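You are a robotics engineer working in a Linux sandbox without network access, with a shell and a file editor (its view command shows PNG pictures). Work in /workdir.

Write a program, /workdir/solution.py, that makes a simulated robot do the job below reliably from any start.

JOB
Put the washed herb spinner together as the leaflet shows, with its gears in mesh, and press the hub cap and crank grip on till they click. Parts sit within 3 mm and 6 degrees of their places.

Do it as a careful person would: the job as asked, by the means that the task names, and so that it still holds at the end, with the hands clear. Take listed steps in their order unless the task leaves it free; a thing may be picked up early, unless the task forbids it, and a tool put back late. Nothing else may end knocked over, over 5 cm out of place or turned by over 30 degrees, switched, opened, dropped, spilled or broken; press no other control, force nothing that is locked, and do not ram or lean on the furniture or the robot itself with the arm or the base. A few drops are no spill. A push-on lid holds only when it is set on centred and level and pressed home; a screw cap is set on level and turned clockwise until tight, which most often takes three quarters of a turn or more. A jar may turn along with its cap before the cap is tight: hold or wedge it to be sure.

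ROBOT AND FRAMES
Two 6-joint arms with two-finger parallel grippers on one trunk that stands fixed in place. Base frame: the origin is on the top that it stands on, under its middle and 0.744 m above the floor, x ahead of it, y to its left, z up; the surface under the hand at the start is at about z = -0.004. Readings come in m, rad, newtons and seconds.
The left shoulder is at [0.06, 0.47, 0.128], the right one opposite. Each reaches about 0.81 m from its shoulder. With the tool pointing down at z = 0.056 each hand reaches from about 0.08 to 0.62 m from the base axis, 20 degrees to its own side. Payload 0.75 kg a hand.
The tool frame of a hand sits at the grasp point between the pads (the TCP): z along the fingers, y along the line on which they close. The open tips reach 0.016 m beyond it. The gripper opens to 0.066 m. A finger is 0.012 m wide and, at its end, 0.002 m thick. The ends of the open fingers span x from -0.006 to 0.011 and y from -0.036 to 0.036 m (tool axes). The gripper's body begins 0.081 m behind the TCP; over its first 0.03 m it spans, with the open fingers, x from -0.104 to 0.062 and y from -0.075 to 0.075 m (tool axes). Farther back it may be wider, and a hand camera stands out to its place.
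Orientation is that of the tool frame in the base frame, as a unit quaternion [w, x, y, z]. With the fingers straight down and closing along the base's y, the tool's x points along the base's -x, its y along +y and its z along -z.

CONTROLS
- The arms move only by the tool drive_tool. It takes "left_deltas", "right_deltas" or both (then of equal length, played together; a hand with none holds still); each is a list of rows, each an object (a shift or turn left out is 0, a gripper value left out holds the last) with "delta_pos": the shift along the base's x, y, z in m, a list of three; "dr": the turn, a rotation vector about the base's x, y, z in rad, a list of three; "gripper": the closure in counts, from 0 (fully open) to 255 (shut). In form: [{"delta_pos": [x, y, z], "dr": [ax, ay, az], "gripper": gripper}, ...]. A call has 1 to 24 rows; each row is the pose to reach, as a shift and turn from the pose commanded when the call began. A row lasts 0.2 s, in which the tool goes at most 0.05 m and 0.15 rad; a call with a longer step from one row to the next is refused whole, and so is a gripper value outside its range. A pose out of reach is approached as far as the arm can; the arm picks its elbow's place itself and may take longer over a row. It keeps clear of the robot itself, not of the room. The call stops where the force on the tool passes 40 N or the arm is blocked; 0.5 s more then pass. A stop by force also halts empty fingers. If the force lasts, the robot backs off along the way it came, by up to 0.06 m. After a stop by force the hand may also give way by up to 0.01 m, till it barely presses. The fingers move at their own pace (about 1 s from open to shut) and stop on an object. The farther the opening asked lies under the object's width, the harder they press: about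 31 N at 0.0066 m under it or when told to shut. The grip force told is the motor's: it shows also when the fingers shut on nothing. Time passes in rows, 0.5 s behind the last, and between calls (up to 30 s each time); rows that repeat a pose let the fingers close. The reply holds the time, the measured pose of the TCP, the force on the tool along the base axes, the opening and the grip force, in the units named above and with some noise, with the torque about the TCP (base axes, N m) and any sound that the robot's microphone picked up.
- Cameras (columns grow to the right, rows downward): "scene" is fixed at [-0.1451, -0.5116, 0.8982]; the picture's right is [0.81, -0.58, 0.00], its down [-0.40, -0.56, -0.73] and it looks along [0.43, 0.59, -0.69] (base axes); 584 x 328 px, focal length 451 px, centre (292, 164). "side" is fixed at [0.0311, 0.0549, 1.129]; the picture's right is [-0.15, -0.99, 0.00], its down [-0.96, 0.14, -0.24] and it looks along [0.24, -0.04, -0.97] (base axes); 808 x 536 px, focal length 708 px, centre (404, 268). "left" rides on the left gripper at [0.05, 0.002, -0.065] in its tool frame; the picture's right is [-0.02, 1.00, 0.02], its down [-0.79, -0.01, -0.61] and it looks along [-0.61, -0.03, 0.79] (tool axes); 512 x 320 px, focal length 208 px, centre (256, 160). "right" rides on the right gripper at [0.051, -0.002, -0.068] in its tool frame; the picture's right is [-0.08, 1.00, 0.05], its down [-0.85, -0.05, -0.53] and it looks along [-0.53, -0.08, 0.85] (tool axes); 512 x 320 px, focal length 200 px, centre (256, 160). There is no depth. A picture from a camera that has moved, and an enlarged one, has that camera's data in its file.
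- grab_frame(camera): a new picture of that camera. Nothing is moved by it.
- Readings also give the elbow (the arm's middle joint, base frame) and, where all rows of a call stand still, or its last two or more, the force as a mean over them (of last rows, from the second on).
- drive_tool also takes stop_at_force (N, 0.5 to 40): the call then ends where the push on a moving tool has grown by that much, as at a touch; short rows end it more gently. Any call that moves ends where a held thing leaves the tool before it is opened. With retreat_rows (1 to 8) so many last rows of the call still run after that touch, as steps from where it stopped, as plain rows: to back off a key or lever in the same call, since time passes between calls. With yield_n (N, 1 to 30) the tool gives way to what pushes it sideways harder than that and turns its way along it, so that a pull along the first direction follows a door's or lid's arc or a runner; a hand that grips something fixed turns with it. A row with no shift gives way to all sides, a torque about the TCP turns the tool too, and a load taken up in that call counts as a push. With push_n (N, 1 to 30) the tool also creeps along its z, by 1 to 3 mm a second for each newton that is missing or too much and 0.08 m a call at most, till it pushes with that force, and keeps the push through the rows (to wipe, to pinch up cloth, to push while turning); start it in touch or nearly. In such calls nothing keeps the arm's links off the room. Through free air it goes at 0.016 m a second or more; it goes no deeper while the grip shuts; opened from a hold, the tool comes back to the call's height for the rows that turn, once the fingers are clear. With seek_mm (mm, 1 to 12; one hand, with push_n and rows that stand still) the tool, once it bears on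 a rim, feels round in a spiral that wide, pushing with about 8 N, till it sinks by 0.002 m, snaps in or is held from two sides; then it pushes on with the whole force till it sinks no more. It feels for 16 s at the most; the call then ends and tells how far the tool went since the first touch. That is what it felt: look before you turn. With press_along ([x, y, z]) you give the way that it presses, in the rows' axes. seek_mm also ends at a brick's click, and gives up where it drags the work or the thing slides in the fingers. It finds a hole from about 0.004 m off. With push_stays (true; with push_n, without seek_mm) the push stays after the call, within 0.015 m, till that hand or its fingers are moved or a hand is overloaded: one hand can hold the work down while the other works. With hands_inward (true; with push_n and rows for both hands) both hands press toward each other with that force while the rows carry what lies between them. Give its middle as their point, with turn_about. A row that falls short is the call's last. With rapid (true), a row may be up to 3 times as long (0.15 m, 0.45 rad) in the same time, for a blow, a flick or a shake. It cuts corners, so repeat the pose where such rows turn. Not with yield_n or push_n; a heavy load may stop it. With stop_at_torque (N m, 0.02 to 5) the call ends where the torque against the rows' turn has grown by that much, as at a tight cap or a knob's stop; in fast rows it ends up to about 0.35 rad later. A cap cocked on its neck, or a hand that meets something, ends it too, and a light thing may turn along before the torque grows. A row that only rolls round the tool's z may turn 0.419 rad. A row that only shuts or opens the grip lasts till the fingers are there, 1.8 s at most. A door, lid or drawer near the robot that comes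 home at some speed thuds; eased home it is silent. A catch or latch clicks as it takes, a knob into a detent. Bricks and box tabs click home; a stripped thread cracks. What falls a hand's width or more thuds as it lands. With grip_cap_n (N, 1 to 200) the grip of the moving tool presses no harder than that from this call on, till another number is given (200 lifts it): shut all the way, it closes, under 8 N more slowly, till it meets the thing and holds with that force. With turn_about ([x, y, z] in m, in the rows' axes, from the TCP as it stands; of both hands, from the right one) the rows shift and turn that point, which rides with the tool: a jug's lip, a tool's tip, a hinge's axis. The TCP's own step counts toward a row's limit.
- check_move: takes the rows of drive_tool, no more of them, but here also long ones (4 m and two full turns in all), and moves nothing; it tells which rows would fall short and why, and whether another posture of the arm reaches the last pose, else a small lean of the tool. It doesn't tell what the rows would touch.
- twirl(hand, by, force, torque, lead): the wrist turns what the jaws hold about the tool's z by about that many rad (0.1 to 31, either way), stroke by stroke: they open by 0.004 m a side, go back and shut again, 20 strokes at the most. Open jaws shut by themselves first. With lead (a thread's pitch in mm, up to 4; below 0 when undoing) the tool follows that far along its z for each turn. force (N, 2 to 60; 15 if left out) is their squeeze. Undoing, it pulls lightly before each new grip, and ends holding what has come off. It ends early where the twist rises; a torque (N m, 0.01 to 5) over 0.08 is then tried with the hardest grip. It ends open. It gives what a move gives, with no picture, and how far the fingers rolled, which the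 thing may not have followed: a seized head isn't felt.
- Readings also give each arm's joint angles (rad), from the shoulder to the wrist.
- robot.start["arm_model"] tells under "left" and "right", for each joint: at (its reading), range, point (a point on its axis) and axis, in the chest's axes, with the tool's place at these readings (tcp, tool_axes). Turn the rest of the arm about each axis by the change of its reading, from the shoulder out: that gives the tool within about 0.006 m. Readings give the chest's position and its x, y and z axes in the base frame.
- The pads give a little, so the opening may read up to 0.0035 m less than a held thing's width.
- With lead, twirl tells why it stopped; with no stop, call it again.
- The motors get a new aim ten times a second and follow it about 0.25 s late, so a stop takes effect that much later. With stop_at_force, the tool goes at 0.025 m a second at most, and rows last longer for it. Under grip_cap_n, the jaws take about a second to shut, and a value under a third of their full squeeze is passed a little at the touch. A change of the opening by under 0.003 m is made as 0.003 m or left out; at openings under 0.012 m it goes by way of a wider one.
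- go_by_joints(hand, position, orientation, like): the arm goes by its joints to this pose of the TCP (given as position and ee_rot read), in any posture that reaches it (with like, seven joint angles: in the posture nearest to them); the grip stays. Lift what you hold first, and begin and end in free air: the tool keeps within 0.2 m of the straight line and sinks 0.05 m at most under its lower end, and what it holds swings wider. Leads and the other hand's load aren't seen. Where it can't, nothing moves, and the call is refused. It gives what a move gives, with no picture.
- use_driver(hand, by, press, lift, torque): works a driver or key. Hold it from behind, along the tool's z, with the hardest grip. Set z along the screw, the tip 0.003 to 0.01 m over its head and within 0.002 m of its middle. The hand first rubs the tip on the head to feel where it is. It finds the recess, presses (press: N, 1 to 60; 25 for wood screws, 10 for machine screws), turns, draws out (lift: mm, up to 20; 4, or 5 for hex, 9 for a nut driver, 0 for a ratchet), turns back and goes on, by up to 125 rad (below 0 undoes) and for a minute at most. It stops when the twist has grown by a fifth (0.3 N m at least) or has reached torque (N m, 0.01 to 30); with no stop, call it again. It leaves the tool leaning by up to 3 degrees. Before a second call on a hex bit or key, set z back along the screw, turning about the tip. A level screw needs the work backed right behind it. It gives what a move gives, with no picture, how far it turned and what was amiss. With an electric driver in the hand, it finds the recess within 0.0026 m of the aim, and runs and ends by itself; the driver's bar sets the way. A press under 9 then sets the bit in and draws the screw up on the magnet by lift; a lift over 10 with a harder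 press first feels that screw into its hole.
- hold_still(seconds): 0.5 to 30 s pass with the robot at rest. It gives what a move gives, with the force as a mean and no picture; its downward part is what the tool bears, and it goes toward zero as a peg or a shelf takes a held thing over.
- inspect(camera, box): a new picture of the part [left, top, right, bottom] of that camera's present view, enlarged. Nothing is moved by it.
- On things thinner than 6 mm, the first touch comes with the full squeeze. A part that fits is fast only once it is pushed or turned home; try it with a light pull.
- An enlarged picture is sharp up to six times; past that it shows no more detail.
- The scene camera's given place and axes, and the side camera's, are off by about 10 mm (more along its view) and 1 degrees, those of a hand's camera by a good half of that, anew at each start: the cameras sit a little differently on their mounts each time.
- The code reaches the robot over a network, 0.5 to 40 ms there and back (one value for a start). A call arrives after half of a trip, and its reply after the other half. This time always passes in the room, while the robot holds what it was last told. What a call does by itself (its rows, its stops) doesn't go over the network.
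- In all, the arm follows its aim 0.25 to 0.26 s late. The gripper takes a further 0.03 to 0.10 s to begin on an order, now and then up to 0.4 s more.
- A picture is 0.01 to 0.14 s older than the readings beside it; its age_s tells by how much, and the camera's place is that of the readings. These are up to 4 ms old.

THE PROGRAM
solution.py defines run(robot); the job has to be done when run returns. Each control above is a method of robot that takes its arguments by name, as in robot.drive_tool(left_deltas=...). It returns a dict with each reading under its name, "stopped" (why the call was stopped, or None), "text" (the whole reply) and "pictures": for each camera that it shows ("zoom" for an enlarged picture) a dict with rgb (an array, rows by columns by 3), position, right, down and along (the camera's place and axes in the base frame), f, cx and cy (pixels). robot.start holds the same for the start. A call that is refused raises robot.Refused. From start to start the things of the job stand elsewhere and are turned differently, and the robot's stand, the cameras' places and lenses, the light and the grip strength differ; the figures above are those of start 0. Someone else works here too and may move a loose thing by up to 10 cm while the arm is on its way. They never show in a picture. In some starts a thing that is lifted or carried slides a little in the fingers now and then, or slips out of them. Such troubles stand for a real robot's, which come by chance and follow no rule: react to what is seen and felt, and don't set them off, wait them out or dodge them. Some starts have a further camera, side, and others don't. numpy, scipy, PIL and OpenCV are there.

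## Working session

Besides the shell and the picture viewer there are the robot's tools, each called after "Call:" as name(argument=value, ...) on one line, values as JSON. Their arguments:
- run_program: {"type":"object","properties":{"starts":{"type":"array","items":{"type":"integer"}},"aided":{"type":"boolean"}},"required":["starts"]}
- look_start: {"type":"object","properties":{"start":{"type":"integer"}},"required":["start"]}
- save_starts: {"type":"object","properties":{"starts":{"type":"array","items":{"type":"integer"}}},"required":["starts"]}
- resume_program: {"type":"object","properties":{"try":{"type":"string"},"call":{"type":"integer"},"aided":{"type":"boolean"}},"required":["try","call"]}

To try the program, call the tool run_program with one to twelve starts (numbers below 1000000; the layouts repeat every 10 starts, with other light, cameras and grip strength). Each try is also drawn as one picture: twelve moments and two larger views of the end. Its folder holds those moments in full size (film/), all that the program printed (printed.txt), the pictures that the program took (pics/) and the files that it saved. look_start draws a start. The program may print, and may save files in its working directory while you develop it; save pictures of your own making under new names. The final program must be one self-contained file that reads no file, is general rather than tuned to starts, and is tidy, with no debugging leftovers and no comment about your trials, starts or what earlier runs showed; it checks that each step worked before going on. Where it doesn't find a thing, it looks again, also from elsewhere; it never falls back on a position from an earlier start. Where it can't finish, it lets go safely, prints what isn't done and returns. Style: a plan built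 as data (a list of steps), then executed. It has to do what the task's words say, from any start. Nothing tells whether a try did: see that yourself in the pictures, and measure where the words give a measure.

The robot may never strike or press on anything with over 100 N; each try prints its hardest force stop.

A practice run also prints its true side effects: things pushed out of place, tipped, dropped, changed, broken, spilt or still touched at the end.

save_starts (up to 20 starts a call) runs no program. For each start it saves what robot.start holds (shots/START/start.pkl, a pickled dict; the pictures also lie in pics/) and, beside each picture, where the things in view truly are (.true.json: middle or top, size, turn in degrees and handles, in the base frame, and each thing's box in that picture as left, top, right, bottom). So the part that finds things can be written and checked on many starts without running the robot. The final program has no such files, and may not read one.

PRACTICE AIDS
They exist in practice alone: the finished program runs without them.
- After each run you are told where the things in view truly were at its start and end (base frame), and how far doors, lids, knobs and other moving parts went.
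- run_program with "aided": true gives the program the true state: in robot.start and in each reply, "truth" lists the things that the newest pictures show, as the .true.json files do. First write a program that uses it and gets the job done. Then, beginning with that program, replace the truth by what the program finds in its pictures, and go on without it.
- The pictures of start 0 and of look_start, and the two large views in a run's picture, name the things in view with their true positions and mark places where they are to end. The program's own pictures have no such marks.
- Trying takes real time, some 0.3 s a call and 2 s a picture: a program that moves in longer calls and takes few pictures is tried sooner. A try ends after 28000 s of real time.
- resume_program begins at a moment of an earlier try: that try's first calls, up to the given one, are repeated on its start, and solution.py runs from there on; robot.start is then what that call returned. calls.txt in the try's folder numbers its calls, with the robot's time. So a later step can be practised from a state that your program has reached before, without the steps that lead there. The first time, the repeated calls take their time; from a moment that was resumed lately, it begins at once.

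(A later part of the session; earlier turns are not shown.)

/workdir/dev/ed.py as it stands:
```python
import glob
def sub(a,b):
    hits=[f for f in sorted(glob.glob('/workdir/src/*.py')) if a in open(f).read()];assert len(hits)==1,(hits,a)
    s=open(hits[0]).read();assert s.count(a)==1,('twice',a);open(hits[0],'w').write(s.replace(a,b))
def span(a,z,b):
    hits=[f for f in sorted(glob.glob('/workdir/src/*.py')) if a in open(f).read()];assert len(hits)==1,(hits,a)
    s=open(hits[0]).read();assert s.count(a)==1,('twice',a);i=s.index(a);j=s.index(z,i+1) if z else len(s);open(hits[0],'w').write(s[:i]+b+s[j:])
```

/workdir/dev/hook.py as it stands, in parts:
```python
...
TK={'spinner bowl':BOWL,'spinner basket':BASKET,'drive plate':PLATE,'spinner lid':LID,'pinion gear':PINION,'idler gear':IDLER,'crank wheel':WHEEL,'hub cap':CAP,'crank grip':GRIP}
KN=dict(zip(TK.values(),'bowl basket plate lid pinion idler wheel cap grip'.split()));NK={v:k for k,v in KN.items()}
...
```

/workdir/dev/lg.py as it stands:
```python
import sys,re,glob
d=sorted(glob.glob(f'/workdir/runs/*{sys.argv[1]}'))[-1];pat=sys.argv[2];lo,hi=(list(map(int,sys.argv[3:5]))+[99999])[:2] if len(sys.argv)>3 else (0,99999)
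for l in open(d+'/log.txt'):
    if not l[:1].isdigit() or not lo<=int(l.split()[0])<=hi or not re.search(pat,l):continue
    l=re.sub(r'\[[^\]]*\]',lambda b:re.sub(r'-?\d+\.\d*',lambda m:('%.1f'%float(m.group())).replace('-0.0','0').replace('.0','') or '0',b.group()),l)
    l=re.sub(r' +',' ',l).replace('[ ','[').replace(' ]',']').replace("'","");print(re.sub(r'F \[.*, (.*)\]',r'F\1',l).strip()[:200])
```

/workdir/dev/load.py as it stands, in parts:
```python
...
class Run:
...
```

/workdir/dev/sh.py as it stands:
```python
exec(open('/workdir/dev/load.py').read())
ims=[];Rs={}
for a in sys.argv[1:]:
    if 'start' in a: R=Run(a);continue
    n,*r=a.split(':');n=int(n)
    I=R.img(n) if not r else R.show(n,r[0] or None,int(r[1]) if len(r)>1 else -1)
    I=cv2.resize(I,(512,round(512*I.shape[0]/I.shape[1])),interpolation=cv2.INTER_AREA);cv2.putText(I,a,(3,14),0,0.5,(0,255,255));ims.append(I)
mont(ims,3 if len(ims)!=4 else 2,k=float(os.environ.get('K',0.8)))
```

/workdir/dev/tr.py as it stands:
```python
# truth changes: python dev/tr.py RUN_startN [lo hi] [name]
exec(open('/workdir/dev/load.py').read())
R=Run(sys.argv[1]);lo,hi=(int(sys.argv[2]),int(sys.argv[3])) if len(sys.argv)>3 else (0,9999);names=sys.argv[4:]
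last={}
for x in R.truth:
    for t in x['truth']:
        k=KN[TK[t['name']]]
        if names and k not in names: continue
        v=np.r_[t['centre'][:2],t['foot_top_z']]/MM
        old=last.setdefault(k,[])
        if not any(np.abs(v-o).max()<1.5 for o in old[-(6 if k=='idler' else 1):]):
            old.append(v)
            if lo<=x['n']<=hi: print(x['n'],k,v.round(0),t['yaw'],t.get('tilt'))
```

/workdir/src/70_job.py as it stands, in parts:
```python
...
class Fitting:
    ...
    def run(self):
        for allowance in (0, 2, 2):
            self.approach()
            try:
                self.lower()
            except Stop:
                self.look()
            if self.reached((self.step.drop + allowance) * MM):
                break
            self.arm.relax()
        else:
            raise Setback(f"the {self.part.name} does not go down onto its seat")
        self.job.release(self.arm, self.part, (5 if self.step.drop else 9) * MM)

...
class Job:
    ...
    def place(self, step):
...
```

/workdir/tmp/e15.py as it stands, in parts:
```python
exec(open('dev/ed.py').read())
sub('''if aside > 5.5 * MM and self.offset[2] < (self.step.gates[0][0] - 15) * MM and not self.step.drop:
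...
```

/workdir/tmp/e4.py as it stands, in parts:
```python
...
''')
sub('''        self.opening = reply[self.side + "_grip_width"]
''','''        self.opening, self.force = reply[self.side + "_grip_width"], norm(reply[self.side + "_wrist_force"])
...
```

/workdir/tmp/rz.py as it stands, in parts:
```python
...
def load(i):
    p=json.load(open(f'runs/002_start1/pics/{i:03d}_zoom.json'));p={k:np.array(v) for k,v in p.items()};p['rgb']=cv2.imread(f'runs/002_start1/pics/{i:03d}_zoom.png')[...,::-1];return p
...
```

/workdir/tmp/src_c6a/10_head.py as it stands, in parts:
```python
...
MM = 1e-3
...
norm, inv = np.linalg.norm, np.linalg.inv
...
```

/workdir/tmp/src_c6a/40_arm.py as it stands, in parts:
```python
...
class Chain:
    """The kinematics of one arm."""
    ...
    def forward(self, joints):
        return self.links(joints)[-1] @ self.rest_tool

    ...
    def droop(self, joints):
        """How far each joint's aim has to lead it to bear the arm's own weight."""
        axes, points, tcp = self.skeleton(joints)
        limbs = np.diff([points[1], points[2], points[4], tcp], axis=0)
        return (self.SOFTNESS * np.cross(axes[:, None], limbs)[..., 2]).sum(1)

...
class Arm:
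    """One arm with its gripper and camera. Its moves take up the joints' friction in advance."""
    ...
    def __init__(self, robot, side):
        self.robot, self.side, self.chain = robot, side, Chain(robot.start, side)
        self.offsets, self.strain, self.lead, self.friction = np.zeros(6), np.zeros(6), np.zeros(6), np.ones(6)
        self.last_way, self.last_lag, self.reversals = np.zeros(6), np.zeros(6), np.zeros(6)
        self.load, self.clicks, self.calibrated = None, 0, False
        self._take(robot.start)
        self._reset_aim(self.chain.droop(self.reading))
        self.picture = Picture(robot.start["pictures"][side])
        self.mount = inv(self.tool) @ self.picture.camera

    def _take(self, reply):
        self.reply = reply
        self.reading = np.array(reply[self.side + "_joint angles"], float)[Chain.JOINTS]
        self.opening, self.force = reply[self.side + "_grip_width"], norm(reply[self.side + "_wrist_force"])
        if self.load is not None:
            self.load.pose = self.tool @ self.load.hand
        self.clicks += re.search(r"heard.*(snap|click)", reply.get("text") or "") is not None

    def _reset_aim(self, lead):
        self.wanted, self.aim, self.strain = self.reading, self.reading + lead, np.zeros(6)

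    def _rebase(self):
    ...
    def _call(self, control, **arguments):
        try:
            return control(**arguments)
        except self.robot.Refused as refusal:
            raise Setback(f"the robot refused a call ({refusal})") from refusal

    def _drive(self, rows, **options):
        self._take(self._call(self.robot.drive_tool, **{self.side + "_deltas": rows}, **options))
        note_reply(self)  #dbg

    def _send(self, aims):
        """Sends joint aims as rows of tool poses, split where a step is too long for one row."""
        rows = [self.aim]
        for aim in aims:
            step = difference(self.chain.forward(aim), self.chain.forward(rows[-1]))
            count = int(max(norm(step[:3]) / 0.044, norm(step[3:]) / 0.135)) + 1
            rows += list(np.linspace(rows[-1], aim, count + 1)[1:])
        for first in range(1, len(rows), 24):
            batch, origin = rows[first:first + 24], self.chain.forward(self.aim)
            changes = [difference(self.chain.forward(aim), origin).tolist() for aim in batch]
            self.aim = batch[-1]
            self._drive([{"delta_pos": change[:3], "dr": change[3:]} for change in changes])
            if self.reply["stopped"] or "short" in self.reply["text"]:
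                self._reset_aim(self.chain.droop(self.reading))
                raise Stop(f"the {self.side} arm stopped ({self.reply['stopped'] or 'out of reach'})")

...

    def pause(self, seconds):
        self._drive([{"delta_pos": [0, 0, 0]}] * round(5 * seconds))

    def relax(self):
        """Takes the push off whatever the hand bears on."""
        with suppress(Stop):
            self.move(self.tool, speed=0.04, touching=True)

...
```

```bash
cd /workdir && python - <<'E'
exec(open('dev/ed.py').read())
sub('''            if self.reply["stopped"] or "short" in self.reply["text"]:''','''            if self.reply["stopped"] or "short" in self.reply["text"] or np.abs(self.aim - self.reading).max() > 0.25:''')
sub('''    def pause(self, seconds):
        self._drive([{"delta_pos": [0, 0, 0]}] * round(5 * seconds))

''','''    def bend_elbow(self):
        """Brings an elbow that is straight, or bent backward, round to its working side. The hand stays about in place."""
        if self.reading[2] < Chain.LEAST_ELBOW:
            joints = self.reading + (0.8 - self.reading[2]) * np.array([0, -0.6, 1, 0, -0.4, 0])
            tool = self.chain.forward(joints)
            self._take(self._call(self.robot.go_by_joints, hand=self.side, position=tool[:3, 3].tolist(),
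                                  orientation=np.roll(Rotation.from_matrix(tool[:3, :3]).as_quat(), 1).tolist(),
                                  like=np.insert(joints, 2, 0).tolist()))
            self._reset_aim()

''')
sub('''    def _reset_aim(self, lead):
        self.wanted, self.aim, self.strain = self.reading, self.reading + lead, np.zeros(6)
''','''    def _reset_aim(self):
        self.wanted, self.aim = self.reading, self.reading + self.chain.droop(self.reading)
        self.strain, self.lead = np.zeros(6), np.zeros(6)
''')
sub('''        self._take(robot.start)
        self._reset_aim(self.chain.droop(self.reading))''','''        self._take(robot.start)
        self._reset_aim()''')
sub('''                self._reset_aim(self.chain.droop(self.reading))
''','''                self._reset_aim()
''')
sub('''        self.offsets, self.strain, self.lead, self.friction = np.zeros(6), np.zeros(6), np.zeros(6), np.ones(6)''','''        self.offsets, self.friction = np.zeros(6), np.ones(6)''')
sub('''        self.opening, self.force = reply[self.side + "_grip_width"], norm(reply[self.side + "_wrist_force"])''','''        self.opening = reply[self.side + "_grip_width"]''')
sub('''        arm.relax()
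        if arm.load is not None and arm.opening < Arm.EMPTY:''','''        arm.bend_elbow()
        arm.relax()
        if arm.load is not None and arm.opening < Arm.EMPTY:''')
E
python dev/lg.py 026_start82 'PICK|PEEK|LOOK|ERR|WRIG|SETB|TEXT stopped|see drive' 200 362 | cut -c1-150 | sed 's/tilt \[[^]]*\] yaw.*//'
```

```text
201 see drive plate 0.49 181 {shaft: 0.38, hex: 0.39} d [0 0 0 0 0 -0.3] z 84.38 
202 ERR drive plate [-0.3 -1.4 20.8] tilt [-0.1 -0.1] turn 0.0 up -0.41
205 see drive plate 0.55 180 {shaft: 0.4, hex: 0.36} d [0 0 0.1 -0.1 0 0.1] z 76.87 
206 ERR drive plate [0.1 -0.8 13.6] tilt [-0.6 -0.5] turn 0.0 up -0.64
209 see drive plate 0.54 181 {shaft: 0.39, hex: 0.38} d [0 0 0 0 0 0.1] z 69.98 
210 ERR drive plate [0.1 1.3 6.7] tilt [-0.6 -0.2] turn 0.0 up -2.32
213 see drive plate 0.54 181 {shaft: 0.38, hex: 0.37} d [0 0 0 0 0 0.2] z 71.61 
214 ERR drive plate [1.1 -0.1 9] tilt [-0.2 0] turn 0.0 up 0.05
217 see drive plate 0.53 181 {shaft: 0.37, hex: 0.37} d [0 0 0 0 0 -0.6] z 71.65 
218 ERR drive plate [-0.7 0.2 9.2] tilt [-0.3 -0.4] turn 0.0 up 0.02
221 see drive plate 0.54 181 {shaft: 0.39, hex: 0.37} d [0 0 0.1 0 0 0] z 67.62 
222 ERR drive plate [1.2 -1.1 4.2] tilt [-0.2 -0.1] turn 0.0 up 2.97
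225 see drive plate 0.54 181 {shaft: 0.38, hex: 0.38} d [0 0 -0.1 0 0 0.1] z 62.89 
226 ERR drive plate [-0.2 -0.5 0.3] tilt [-0.3 -0.5] turn 0.0 up 2.47
233 see drive plate 0.54 225 {shaft: 0.39, hex: 0.41} d [1.2 -0.9 0.2 -0.1 -0.1 -0.6] z 63.42 
233 PICK lid left -45.0 30.0 -1 1.92 [487.8 -22.2 1]
255 LOOKOUTS [(25, -inf), (25, -inf), (25, -inf)]
258 PEEK [-4.1 2.7 62.4] False
261 ERR lid [-0.7 0.8 52.8] tilt [0 0] turn 0.0 up -0.19
264 ERR lid [-0.1 0.1 42.1] tilt [-0.1 -0.3] turn 0.0 up -1.78
268 see drive plate 0.6 42 {shaft: 0.6} d [0.9 0 0.3 0 0 0] z 63.71 
268 ERR lid [-1.1 0.1 34.6] tilt [-0.9 -0.8] turn 0.0 up -0.28
272 see drive plate 0.58 55 {shaft: 0.6} d [-0.1 0 0 0 0 0] z 63.75 
272 ERR lid [0.6 -1.5 24.1] tilt [0.1 -0.3] turn 0.0 up 1.1
276 see drive plate 0.59 53 {shaft: 0.6} d [-0.1 -0.1 0.1 0 0 0] z 63.82 
276 ERR lid [1 -0.9 25.2] tilt [0.2 0.1] turn 0.0 up 1.05
280 see drive plate 0.6 55 {shaft: 0.6} d [0.1 0 0.1 0 0 0] z 63.93 
280 ERR lid [0.2 -0.5 22.2] tilt [-0.2 0] turn 0.0 up -0.56
284 see drive plate 0.46 79 {shaft: 0.43, hex: 0.52} d [-0.1 0 0.2 0 0 0] z 64.16 
284 ERR lid [0.6 0.5 16.3] tilt [-0.6 -0.2] turn 0.0 up 0.98
288 see drive plate 0.57 68 {shaft: 0.62, hex: 0.55} d [-0.3 0.7 -0.2 0 0 0] z 63.99 
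288 ERR lid [0.1 0.1 9.6] tilt [-0.4 -0.4] turn 0.0 up -0.42
292 see drive plate 0.59 72 {shaft: 0.57, hex: 0.59} d [-0.6 0.1 0 0 0 0] z 64.0 
292 ERR lid [0.2 0.6 7] tilt [-0.6 -0.9] turn 0.0 up 4.34
293 WRIGGLE
296 ERR lid [0.2 1.3 2.5] tilt [-1.1 -0.3] turn 0.0 up -0.71
299 ERR lid [0.2 1.3 1.9] tilt [-1.1 0] turn 0.0 up 1.5
300 TEXT stopped in row 4 (left hand): the force on the tool passed its limit at 138 N (the readings are from after the stop); the commanded pose is n
303 see drive plate 0.23 79 {shaft: 0.19, hex: 0.24} d [-0.1 -4.8 0.6 0 0 0] z 64.58 
303 ERR lid [3.2 -2.9 1.9] tilt [0.6 0.4] turn 0.0 up 0.0
304 LOOKOUTS [(25, -inf), (25, -inf), (25, -inf)]
307 PEEK [-2.6 -1.4 62.3] False
310 ERR lid [-1.9 1.8 53.1] tilt [0 -0.1] turn 0.0 up 0.17
313 ERR lid [0.3 0.3 43.1] tilt [-0.1 -0.2] turn 0.0 up -0.93
316 ERR lid [1 0.3 38] tilt [-0.2 -0.6] turn 0.0 up 1.67
320 see drive plate 0.25 55 {shaft: 0.25} d [-2.7 -3.2 0 0 0 0] z 64.0 
320 ERR lid [1.3 -1.2 22.8] tilt [-0.1 -0.1] turn 0.0 up 0.51
324 see drive plate 0.31 69 {shaft: 0.33, hex: 0.06} d [-1.2 -2.9 2 0 0 0] z 66.03 
324 ERR lid [0.1 -0.1 23] tilt [-0.5 0] turn 0.0 up 0.21
328 see drive plate 0.48 68 {shaft: 0.59, hex: 0.36} d [0.2 -3.4 3.2 0 0 0] z 67.2 
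328 ERR lid [-1.1 2.3 15.7] tilt [-0.6 0.1] turn 0.0 up 2.36
332 see drive plate 0.44 73 {shaft: 0.54, hex: 0.39} d [-1.4 1.4 -0.4 0 0 0] z 66.83 
332 ERR lid [-0.7 2.1 7.1] tilt [-0.9 -0.6] turn 0.0 up -1.5
336 see drive plate 0.37 67 {shaft: 0.56, hex: 0.27} d [-1 -1.1 -0.4 0 0 0] z 66.39 
336 ERR lid [-1.1 0.2 10.1] tilt [-0.5 -0.8] turn 0.0 up -1.04
340 see drive plate 0.37 68 {shaft: 0.51, hex: 0.31} d [0.2 -2.3 -0.7 0 0 0] z 66.09 
340 ERR lid [-0.2 -0.3 9.6] tilt [-0.3 -0.8] turn 0.0 up -0.41
343 ERR lid [0.9 0.2 5.3] tilt [-0.4 -1] turn 0.0 up 2.43
347 see drive plate 0.36 76 {shaft: 0.33, hex: 0.37} d [-0.2 -1.8 0 0 0 0] z 66.84 
347 ERR lid [1.6 -0.8 4] tilt [0.1 -0.3] turn 0.0 up 5.76
348 WRIGGLE
352 see drive plate 0.33 88 {shaft: 0.35, hex: 0.32} d [-1.6 0.3 1.1 0 0 0] z 67.95 
352 ERR lid [1.1 -0.6 -0.8] tilt [-0.4 -0.7] turn 0.0 up 1.33
358 see drive plate 0.22 150 {shaft: 0.23, hex: 0.2} d [0.7 -2.9 -0.4 0 0 0] z 66.46 
358 SETBACK the drive plate is not where it should be
```

```bash
cd /workdir && python - <<'E'
exec(open('/workdir/dev/load.py').read())
np.set_printoptions(precision=3)
r=Run('026_start82')
for a in r.arm:
    if 280<=a['n']<=305 or 344<=a['n']<=356: print(a['n'],'q',a['q'],'aim-q',(a['aim']-a['q']),np.array(a['F']),a['w'])
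E
grep -m1 '^300 ' runs/026_start82/log.txt | cut -c1-500; sed -n '289,304p' runs/026_start82/calls.txt | tr '\n' ';'; python dev/tr.py 026_start82 230 420; python dev/sh.py 026_start82 299:lid:0 303:plate:0 303:plate 358:plate:0 358:plate 359
```

```text
281 q [ 0.55   0.244  1.714  0.534  0.993 -1.283] aim-q [-0.003 -0.014 -0.008  0.014  0.004 -0.006] [-3.1  0.9 -0.3] 0.0019
285 q [ 0.548  0.25   1.73   0.545  0.977 -1.299] aim-q [-0.008 -0.017  0.002  0.022 -0.002 -0.015] [-0.8 -1.1  1.5] 0.0019
289 q [ 0.548  0.255  1.73   0.546  0.976 -1.3  ] aim-q [-0.004 -0.007 -0.006  0.022 -0.004 -0.016] [-3.2  2.7  5.9] 0.0019
294 q [ 0.546  0.262  1.738  0.552  0.965 -1.312] aim-q [ 0.001 -0.035 -0.006  0.014  0.007  0.002] [ 7.9 -3.6 -2.7] 0.0019
297 q [ 0.546  0.264  1.738  0.553  0.965 -1.311] aim-q [-0.002 -0.011 -0.014  0.015  0.006 -0.006] [-4.2  2.7  2. ] 0.0019
300 q [ 0.548  0.264  1.747  0.581  0.951 -1.33 ] aim-q [-0.015 -0.01  -0.     0.016  0.006 -0.017] [ 1.2 -1.4  1.1] 0.0019
304 q [ 0.543  0.264  1.745  0.597  0.96  -1.333] aim-q [ 0.003 -0.025 -0.012 -0.001 -0.001  0.002] [ 2.2 -1.4 -0.1] 0.0019
305 q [ 0.543  0.194  1.621  0.506  1.141 -1.196] aim-q [ 0.003 -0.036 -0.025 -0.004 -0.007  0.003] [ 0.5  0.  -4.5] 0.0019
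344 q [ 0.552  0.258  1.733  0.564  0.969 -1.302] aim-q [ 0.004 -0.01  -0.008 -0.008 -0.009  0.   ] [0.1 0.2 6.9] 0.0019
349 q [ 0.552  0.267  1.733  0.56   0.969 -1.307] aim-q [ 0.007 -0.04  -0.008 -0.006 -0.009  0.011] [ 7.  -4.8 -2.1] 0.0019
353 q [ 0.552  0.265  1.728  0.56   0.97  -1.307] aim-q [ 0.004 -0.039 -0.02   0.001 -0.011 -0.003] [-0.7 -0.5 -4. ] 0.0019
354 q [ 0.553  0.264  1.728  0.562  0.967 -1.307] aim-q [ 0.003 -0.038 -0.02  -0.001 -0.008 -0.003] [ 1.2 -1.3 -2.2] 0.0107
355 q [ 0.553  0.229  1.679  0.538  1.037 -1.258] aim-q [ 0.003 -0.037 -0.023 -0.01  -0.004  0.006] [-0.3 -1.7 -3.1] 0.0107
356 q [0.668 0.524 1.061 0.007 1.573 0.005] aim-q [ 0.012 -0.002 -0.046 -0.014  0.021 -0.002] [-4.3  5.  -0.7] 0.0107
300    TEXT stopped in row 4 (left hand): the force on the tool passed its limit at 138 N (the readings are from after the stop); the commanded pose is now the measured one stops so far: 1, the hardest at 138 N | stopped in row 4 (left hand): the force on the tool passed its limit at 138 N (the readings are from after the stop); the commanded pose is now the measured one
289 186.7 s drive_tool;290 186.7 s grab_frame;291 186.7 s inspect;292 186.9 s inspect;293 186.9 s inspect;294 190.2 s drive_tool;295 190.2 s grab_frame;296 190.3 s inspect;297 191.4 s drive_tool;298 191.4 s grab_frame;299 191.4 s inspect;300 193.4 s drive_tool;301 193.4 s grab_frame;302 193.4 s inspect;303 193.6 s inspect;304 194.6 s drive_tool;250 lid [481. -19.  -1.  26.] -81.0 0
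253 lid [480. -20.  33.  60.] -81.0 0
256 lid [449. 162. 130. 159.] -126.0 1
259 lid [450. 158. 121. 148.] -125.0 0
262 lid [451. 157. 112. 139.] -126.0 0
265 lid [450. 157. 102. 132.] -126.0 1
269 lid [450. 155.  93. 121.] -126.0 0
273 lid [451. 156.  95. 122.] -126.0 0
277 lid [451. 156.  92. 119.] -126.0 0
281 lid [452. 157.  85. 113.] -126.0 1
285 lid [451. 157.  79. 107.] -126.0 1
289 lid [451. 157.  76. 105.] -126.0 1
294 bowl [451. 157.  -1.  79.] -63.0 0
294 basket [451. 157.   8.  68.] -103.0 0
294 plate [451. 157.  62. 116.] -110.0 0
294 lid [451. 158.  71. 101.] -126.0 1
300 bowl [450. 152.  -1.  79.] -52.0 0
300 basket [450. 151.   8.  68.] -93.0 0
300 plate [449. 153.  60. 122.] -105.0 3
300 lid [449. 153.  71. 100.] -127.0 1
305 bowl [448. 153.  -1.  79.] -52.0 0
305 basket [448. 153.   8.  68.] -92.0 0
305 plate [447. 155.  60. 122.] -105.0 3
305 lid [448. 159. 129. 162.] -126.0 2
308 lid [450. 160. 122. 150.] -125.0 0
311 lid [451. 158. 113. 141.] -125.0 0
314 lid [451. 157. 108. 136.] -126.0 1
317 lid [450. 156.  92. 119.] -126.0 0
321 plate [448. 156.  62. 122.] -105.0 2
325 basket [449. 153.   7.  70.] -92.0 1
325 lid [451. 156.  87. 115.] -126.0 1
329 lid [450. 157.  78. 108.] -126.0 1
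333 basket [448. 153.   8.  68.] -93.0 0
333 plate [448. 155.  60. 123.] -105.0 3
333 lid [449. 156.  82. 111.] -126.0 1
337 lid [448. 155.  80. 111.] -126.0 1
341 lid [449. 155.  76. 107.] -126.0 1
344 lid [449. 154.  76. 104.] -126.0 0
349 lid [449. 154.  71. 100.] -126.0 1
353 basket [450. 152.   7.  70.] -92.0 1
353 plate [449. 153.  59. 124.] -104.0 4
353 lid [450. 153.  72. 102.] -126.0 1
354 bowl [450. 152.  -1.  79.] -51.0 0
354 basket [451. 152.   8.  68.] -92.0 0
354 lid [450. 154.  71.  97.] -126.0 0
```

View /workdir/tmp/a.png

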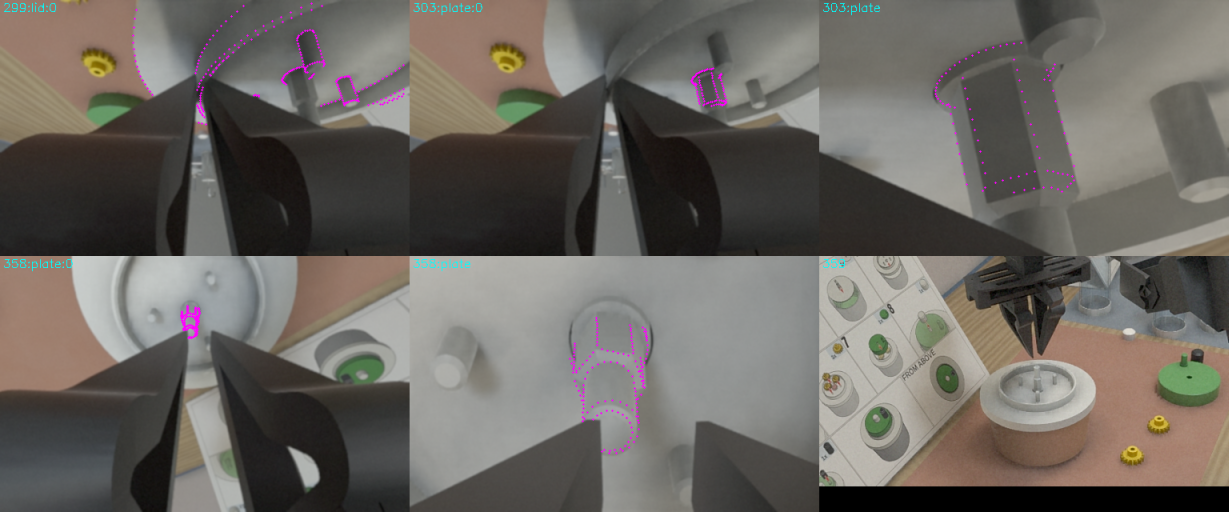

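```bash
cd /workdir && cat > dev/jolts.py <<'E'
exec(open('/workdir/dev/load.py').read())
for d in sorted(glob.glob('/workdir/runs/0*_start*')):
    b=os.path.basename(d)
    if int(b[:3])<int(sys.argv[1]) or not os.path.exists(d+'/log.txt'): continue
    R=Run(b);L=open(d+'/log.txt').read().split('\n');last={};out={}
    for x in R.truth:
        for t in x['truth']:
            k=KN[TK[t['name']]]
            if k not in('bowl',): continue
            v=np.r_[np.array(t['centre'][:2])/MM,t['yaw'],t.get('tilt') or 0]
            if k in last:
                dv=v-last[k]
                if 2.9<norm(dv[:2])<30 or abs(dv[2])>3 or abs(dv[3])>1: out[x['n']]=dv
            last[k]=v
    for n,dv in out.items():
        prev=[l for l in L if l and l.split()[0].isdigit() and int(l.split()[0])<n and ('ERR' in l or 'WRIG' in l or 'PICK' in l or 'bear' in l)]
        if prev and 'PICK bowl' not in prev[-1]: print(b,n,dv.round(0),' '.join(prev[-1].split())[:50])
E
python dev/jolts.py 21
```

```text
021_start54 740 [ -9. -11.   1.   0.] 739 ERR crank wheel [11.6 0.36 32.83] tilt [-0.4 0
021_start58 389 [3. 1. 0. 0.] 388 ERR pinion [-0.36 -0.24 13.5 ] tilt [-0.39 -0.
021_start58 693 [-3.  0.  0.  0.] 692 ERR crank wheel [ 5.83 -4.52 26.86] tilt [-0.2
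021_start58 752 [-6.  6.  1.  0.] 746 ERR crank wheel [-1.73 0.82 18.03] tilt [-0.61
022_start43 132 [ 0. -3. -1.  0.] 130 ERR basket [ 2.55 -0.12 5.42] tilt [-0.34 0.02
022_start52 313 [ 3. -3. -1.  0.] 312 WRIGGLE
022_start60 358 [ 2. -3. -1.  0.] 357 WRIGGLE
022_start61 291 [ 1. -3.  2.  0.] 290 WRIGGLE
023_start62 358 [ 3. -1. -1.  0.] 357 WRIGGLE
023_start64 325 [12. -4.  0.  0.] 324 ERR lid [-14.51 -3.64 14.3 ] tilt [ 0.13 -0.29
023_start64 330 [19. -8.  3.  0.] 329 ERR lid [-19.59 -3.13 13.33] tilt [-0.06 -0.01
023_start64 335 [16. -7.  0.  0.] 334 ERR lid [-16.71 -2.59 15.54] tilt [-0.11 0.12]
023_start64 339 [16. -7.  1.  0.] 338 ERR lid [-17.47 -2.63 14.91] tilt [-0.09 0.05]
023_start64 343 [11. -4.  3.  0.] 342 ERR lid [-12.47 -1.68 13.24] tilt [-0.2 -0.06]
023_start64 348 [15. -8. -1.  0.] 347 ERR lid [-16.2 5.51 14.73] tilt [0.16 0.1 ] tu
023_start64 367 [ 4. -2. -1.  0.] 366 WRIGGLE
023_start64 410 [ 1. -4.  0.  0.] 409 ERR lid [-6.57 11.4 9.66] tilt [-0.02 -0.14] t
023_start64 420 [ -3. -26.  -1.   0.] 419 ERR lid [-12.73 23.3 11.37] tilt [-0.14 -0.1 ]
024_start72 316 [ 3. -2. -1.  0.] 315 WRIGGLE
024_start74 349 [ 3. -3. -1.  0.] 348 WRIGGLE
026_start82 300 [-1. -5. 11.  0.] 299 ERR lid [0.21 1.26 1.88] tilt [-1.11 -0.01] tu
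```

```bash
cd /workdir && cat > dev/lidend.py <<'E'
exec(open('/workdir/dev/load.py').read())
name=sys.argv[2];tn={'lid':'spinner lid','crank wheel':'crank wheel','drive plate':'drive plate'}[name]
for d in sorted(glob.glob('/workdir/runs/0*_start*')):
    b=os.path.basename(d)
    if int(b[:3])<int(sys.argv[1]) or not os.path.exists(d+'/log.txt') or b[:3]=='025': continue
    R=Run(b);L=open(d+'/log.txt').read().split('\n')
    T=[(x['n'],t['centre'][2]/MM) for x in R.truth for t in x['truth'] if t['name']==tn]
    if not T: continue
    s=''
    for l in L:
        if 'ERR '+name in l:
            n=int(l.split()[0]);z=float(l.split('[')[1].split(']')[0].split()[2]);tz=[z for m,z in T if m<=n][-1]-T[-1][1]
            if z<float(sys.argv[3]): s+=f' {z:.1f}/{tz:.0f}'
            on=True
        elif 'ERR' in l: on=False
        elif 'WRIG' in l and on: s+=' W'
    lean=[l.split()[-7:] for l in L if 'PICK '+name in l]
    print(b[1:3]+'_'+b[9:],[l.split(name)[1].split()[2] for l in L if 'PICK '+name in l][-1:],s)
E
python dev/lidend.py 23 lid 9.5
```

```text
23_61 ['15.0']  4.0/4 0.4/0
23_62 ['30.0']  5.5/5 4.8/3 W 2.7/2 2.5/2 0.9/0
23_63 ['0.0']  7.2/7 0.6/1 0.5/0
23_64 ['0.0']  7.7/6 5.6/5 W 6.7/5 7.2/5 9.4/8 8.3/7 W 7.5/7 7.0/7 3.6/3 1.2/0 0.5/0
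23_65 ['30.0']  4.5/4 0.5/0
23_66 ['30.0']  5.0/5 0.7/0 0.6/0
23_67 ['0.0']  6.5/6 1.1/0 0.6/0 0.5/0
23_68 ['30.0']  6.1/6 2.7/2 W 1.3/1 1.1/1 0.5/0
23_69 ['15.0']  3.4/2 1.3/1 0.5/0
23_70 [] 
24_64 ['0.0']  3.0/2 1.6/1 0.4/0
24_70 ['30.0']  4.3/4 0.4/0
24_71 ['15.0']  1.7/2 0.7/0 0.1/0
24_72 ['30.0']  5.7/5 5.8/5 W 1.6/1 1.5/1 1.4/1
24_73 ['0.0']  6.2/6 2.5/2 1.8/1
24_74 ['40.0']  8.7/7 6.1/5 5.1/3 W 2.8/2 1.9/0 1.1/0
24_75 ['30.0']  6.6/7 0.3/0
24_76 ['30.0']  9.3/8 5.2/4 2.9/2 0.3/0
26_70 ['30.0']  8.0/7 5.8/5 5.2/4 W 1.1/1 0.3/0
26_77 ['0.0']  7.8/7 1.7/1 0.8/0
26_78 ['30.0']  6.8/6 4.2/4 W 1.9/2 1.7/1 0.7/0
26_79 ['15.0']  8.0/7 4.0/3 0.7/0 0.3/0
26_80 ['30.0']  9.2/9 2.6/1 0.5/0
26_81 [] 
26_82 ['30.0']  7.0/6 W 2.5/2 1.9/2 1.9/1 7.1/9 5.3/7 4.0/6 W -0.8/1
26_83 ['0.0']  4.4/4 0.4/0
26_84 ['40.0']  2.9/2 0.5/0
26_85 ['30.0']  8.7/8 5.3/4 0.7/0 0.4/0
```

```bash
cd /workdir && python dev/lidend.py 23 'crank wheel' 14; python dev/lg.py 026_start78 'PICK|PEEK|LOOK|ERR|WRIG|SETB|CHECK|see pinion' 560 680 | cut -c1-130;  python dev/lg.py 026_start70 'PICK|PEEK|LOOK|SETB|see (pinion|lid)' 700 790 | cut -c1-170
```

```text
23_61 ['0.0']  11.9/12 8.9/9 8.0/8 W 0.6/1 0.3/0
23_62 ['15.0']  10.9/9 10.4/9 W 2.2/0 2.0/0 2.0/0 10.8/9 1.7/1 0.7/0 1.2/0 0.7/0
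23_63 ['0.0']  14.0/14 9.5/9 2.2/2 0.5/0
23_64 [] 
23_65 ['15.0']  11.3/11 2.1/1 0.7/0 0.3/0
23_66 ['0.0']  10.4/10 0.8/1 0.4/0
23_67 ['0.0']  11.8/11 3.4/3 0.1/0
23_68 ['15.0']  11.0/9 4.0/1 1.9/0 1.2/0
23_69 ['15.0']  12.8/14 4.5/5 -0.1/0
23_70 [] 
24_64 ['15.0']  9.9/10 2.8/2 0.7/0 0.4/0
24_70 [] 
24_71 ['0.0']  12.5/13 4.5/5 0.1/0
24_72 ['15.0']  13.5/13 13.5/13 W 9.9/10 5.8/5 1.0/0 0.6/0
24_73 ['0.0']  11.2/11 2.0/1 0.4/0
24_74 [] 
24_75 ['15.0']  13.7/12 4.0/4 1.6/1 0.4/0
24_76 ['0.0']  12.1/12 4.0/4 0.7/1 0.1/0
26_70 ['0.0']  10.1/9 2.0/1 0.4/1
26_77 ['0.0']  12.4/12 6.2/6 0.1/0
26_78 ['15.0']  11.7/15 11.0/15 W 9.3/13 8.0/11 12.9/16 11.9/15 12.4/15 W 12.8/14 12.6/14 10.7/13 7.7/9 3.7/6 2.5/4 W 1.3/3 0.5/3
26_79 ['15.0']  13.3/13 7.6/7 1.9/2 1.6/2
26_80 ['15.0']  10.8/11 2.7/3 0.2/1
26_81 [] 
26_82 [] 
26_83 ['0.0']  11.5/11 5.5/5 0.3/0
26_84 ['15.0']  9.0/9 3.1/3 0.2/0
26_85 ['15.0']  12.4/12 4.5/4 0.3/0
562 ERR idler 3 [0 -0.4 -0.1] tilt [-0.3 0.2] turn -0.2 up -0.83
568 CHECK idler 3 [0.3 0.8 -0.1] tilt [-0.1 0]
568 PICK crank wheel left -60.0 15.0 1 1.55 [260.8 -55.6 -6]
585 LOOKOUTS [(200, np.float64(377)), (134, np.float64(372)), (101, np.float64(85))]
588 PEEK [99.8 177.7 47.8] True
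589 see pinion 0.68 66 {teeth: 0.33, hex: 0.75} d [-0.3 0.2 0.1 0.1 0.1 0.1] z 86.92 tilt [-0.5 0.5] yaw 14.8
591 ERR crank wheel [3.1 -1.3 29.8] tilt [-0.2 0.6] turn 0.26 up 1.73
593 ERR crank wheel [1.4 0.2 17.8] tilt [-0.9 -0.5] turn 1.15 up -2.98
595 ERR crank wheel [0.1 1.3 17.8] tilt [-0.7 -1] turn -0.12 up 0.15
597 ERR crank wheel [-0.4 -0.4 18] tilt [-0.4 -0.7] turn -0.11 up 0.19
599 ERR crank wheel [-2.9 -1.2 11.7] tilt [-0.9 -1.3] turn -0.07 up 0.48
602 ERR crank wheel [-3.4 -3.7 11] tilt [-0.1 0.8] turn -0.58 up 6.29
603 WRIGGLE
606 ERR crank wheel [-1.1 -0.8 9.3] tilt [-2.5 1.1] turn -3.2 up 3.38
608 ERR crank wheel [-0.4 0.1 8] tilt [-4.4 2] turn 2.77 up 4.18
609 LOOKOUTS [(200, np.float64(375)), (160, np.float64(354)), (25, -inf)]
612 PEEK [101.7 174.2 55.5] True
613 see pinion 0.71 66 {teeth: 0.32, hex: 0.76} d [0.4 0.8 0.1 0.1 0 -2.2] z 87.26 tilt [-0.5 0.4] yaw 12.7
615 ERR crank wheel [2.3 0.2 29.1] tilt [-0.4 -0.1] turn -0.05 up 0.88
617 ERR crank wheel [1 -0.6 21.2] tilt [-0.2 0.2] turn -0.15 up 0.44
619 ERR crank wheel [-0.6 -0.2 17.9] tilt [-0.2 -0.3] turn 0.26 up -0.03
621 ERR crank wheel [-0.9 -2.4 12.9] tilt [-0.1 -0.3] turn 0.06 up 1.92
624 ERR crank wheel [1.4 -2.3 11.9] tilt [-7.8 3.3] turn 2.3 up 2.37
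627 ERR crank wheel [2.1 -2.4 12.4] tilt [-11 4.3] turn 2.26 up 7.55
628 WRIGGLE
631 ERR crank wheel [2.4 -1.3 12.8] tilt [-11.6 4.8] turn 0.74 up 7.13
634 ERR crank wheel [1.8 -1.5 12.6] tilt [-13.6 4.5] turn 0.99 up 5.71
635 LOOKOUTS [(160, np.float64(85)), (200, np.float64(-17)), (25, -inf)]
638 PEEK [143.5 -80.2 49.2] True
639 see pinion 0.75 66 {teeth: 0.32, hex: 0.71} d [0.5 -0.9 -0.1 0.1 0.1 4.8] z 82.21 tilt [-0.3 0.3] yaw 17.5
641 ERR crank wheel [-4.1 -3.6 32] tilt [0.5 0.4] turn 0.36 up 4.15
643 ERR crank wheel [0.7 -0.8 19.5] tilt [-0.2 0] turn -0.01 up -1.56
645 ERR crank wheel [-0.2 -1.3 19.6] tilt [0 -0.1] turn -0.09 up 1.58
647 ERR crank wheel [0.7 0.4 18.2] tilt [-0.5 -0.7] turn -0.88 up 0.2
649 ERR crank wheel [0.6 1.2 10.7] tilt [-0.9 -1.3] turn -0.09 up -0.54
651 ERR crank wheel [-1 -0.2 7.7] tilt [0 0.8] turn -0.36 up 3.08
653 ERR crank wheel [-1.1 0.2 3.7] tilt [-2.7 2.7] turn 0.31 up 3.82
655 ERR crank wheel [-1 0.4 2.5] tilt [-4.5 3.6] turn 0.33 up 5.01
656 WRIGGLE
658 ERR crank wheel [-0.5 0 1.3] tilt [-3.2 2.5] turn -0.38 up 4.92
660 ERR crank wheel [-0.8 0.2 0.5] tilt [-3.2 2.1] turn -0.23 up 1.84
667 CHECK crank wheel [-0.1 -0.2 -0.1] tilt [-0.2 -0.2]
667 PICK hub cap left -75.0 30.0 1 0.55 [266.6 -150.3 -6.7]
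725 LOOKOUTS [(50, np.float64(130)), (25, -inf), (25, -inf)]
729 see lid 0.67 200 d [-0.4 -1 -1.1 0 -0.1 0] z 68.32 tilt [0 0.2] yaw 7.8
729 PEEK [48.3 21.9 54.3] True
730 see pinion 0.0 0 d [0 0 0 0 0 0] z 80.23 tilt [-0.1 0.3] yaw -54.4
731 see pinion 0.0 0 d [0 0 0 0 0 0] z 80.23 tilt [-0.1 0.3] yaw -54.4
731 SETBACK the seat of the crank wheel cant be made out
782 PICK crank wheel left 0.0 0.0 1 0.08 [445.9 398 -3.9]
```

```bash
cd /workdir && python dev/lg.py 026_start78 'see lid|CALIB' 0 30 | cut -c1-170;python dev/lg.py 026_start78 'see ' 584 603 | cut -c1-170; python dev/tr.py 026_start78 584 670 wheel lid | head -12; python dev/sh.py 026_start78 591:wheel:0 597:wheel:0 597:wheel 599:wheel:0 603 628
```

```text
22 CALIB left [0.1 0.6 -0.6 -0.3 3.4 2.4] 102.91 [384.1 131.9 -7] 3.46
585 see crank wheel 0.69 101 {pins: 0.37} d [0 0 -0.1 0 0 0.1] z 28.57 tilt [0.1 0.1] yaw -93.4
587 see crank wheel 0.73 100 {pins: 0.43} d [-0.1 0.6 0.1 -0.8 -0.1 1.2] z 132.18 tilt [-1.1 1.2] yaw -151.7
588 see lid 0.57 454 d [2.5 -1.7 4.6 0 -0.1 0] z 74.48 tilt [-0.3 0.3] yaw 60.4
589 see pinion 0.68 66 {teeth: 0.33, hex: 0.75} d [-0.3 0.2 0.1 0.1 0.1 0.1] z 86.92 tilt [-0.5 0.5] yaw 14.8
591 see crank wheel 0.72 96 {pins: 0.37} d [-0.1 -0.1 -0.1 0.1 -0.3 0.2] z 115.68 tilt [-0.9 0.1] yaw -149.7
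593 see crank wheel 0.72 102 {pins: 0.45} d [0.1 -0.4 -0.1 0.5 0.4 -1.3] z 103.67 tilt [0.2 -0.6] yaw -150.6
595 see crank wheel 0.71 100 {pins: 0.4} d [0 0 0 0 0 0] z 103.69 tilt [0.7 -0.4] yaw -149.4
597 see crank wheel 0.72 101 {pins: 0.41} d [0 0 0 0 0 0] z 103.87 tilt [0.5 -0.1] yaw -149.4
599 see crank wheel 0.71 101 {pins: 0.39} d [0 0 0 0 0 0.1] z 97.27 tilt [1.1 -0.6] yaw -149.4
599 see lid 0.83 19 d [-0.1 2.5 -0.3 0 0 0] z 74.18 tilt [-0.3 0.3] yaw 60.4
601 see crank wheel 0.75 96 {pins: 0.42} d [0.1 0.9 0.5 0.7 -0.5 0.8] z 96.77 tilt [-1.1 0.3] yaw -148.9
602 see lid 0.73 22 d [-0.8 0.1 0.1 0 0 0] z 74.29 tilt [-0.3 0.3] yaw 60.4
584 wheel [267. -56.  31.  76.] -94.0 0
586 wheel [294. 307. 130. 175.] -153.0 1
590 wheel [404. 135. 117. 162.] -151.0 0
592 wheel [402. 134. 105. 151.] -151.0 1
596 wheel [401. 132. 105. 151.] -150.0 1
598 wheel [401. 132.  97. 145.] -150.0 2
604 wheel [401. 134.  94. 144.] -147.0 2
607 wheel [400. 134.  90. 144.] -144.0 4
610 wheel [298. 307. 138. 183.] -144.0 1
614 wheel [402. 138. 116. 160.] -141.0 0
616 wheel [402. 137. 108. 152.] -141.0 0
618 wheel [401. 136. 104. 150.] -141.0 1
```

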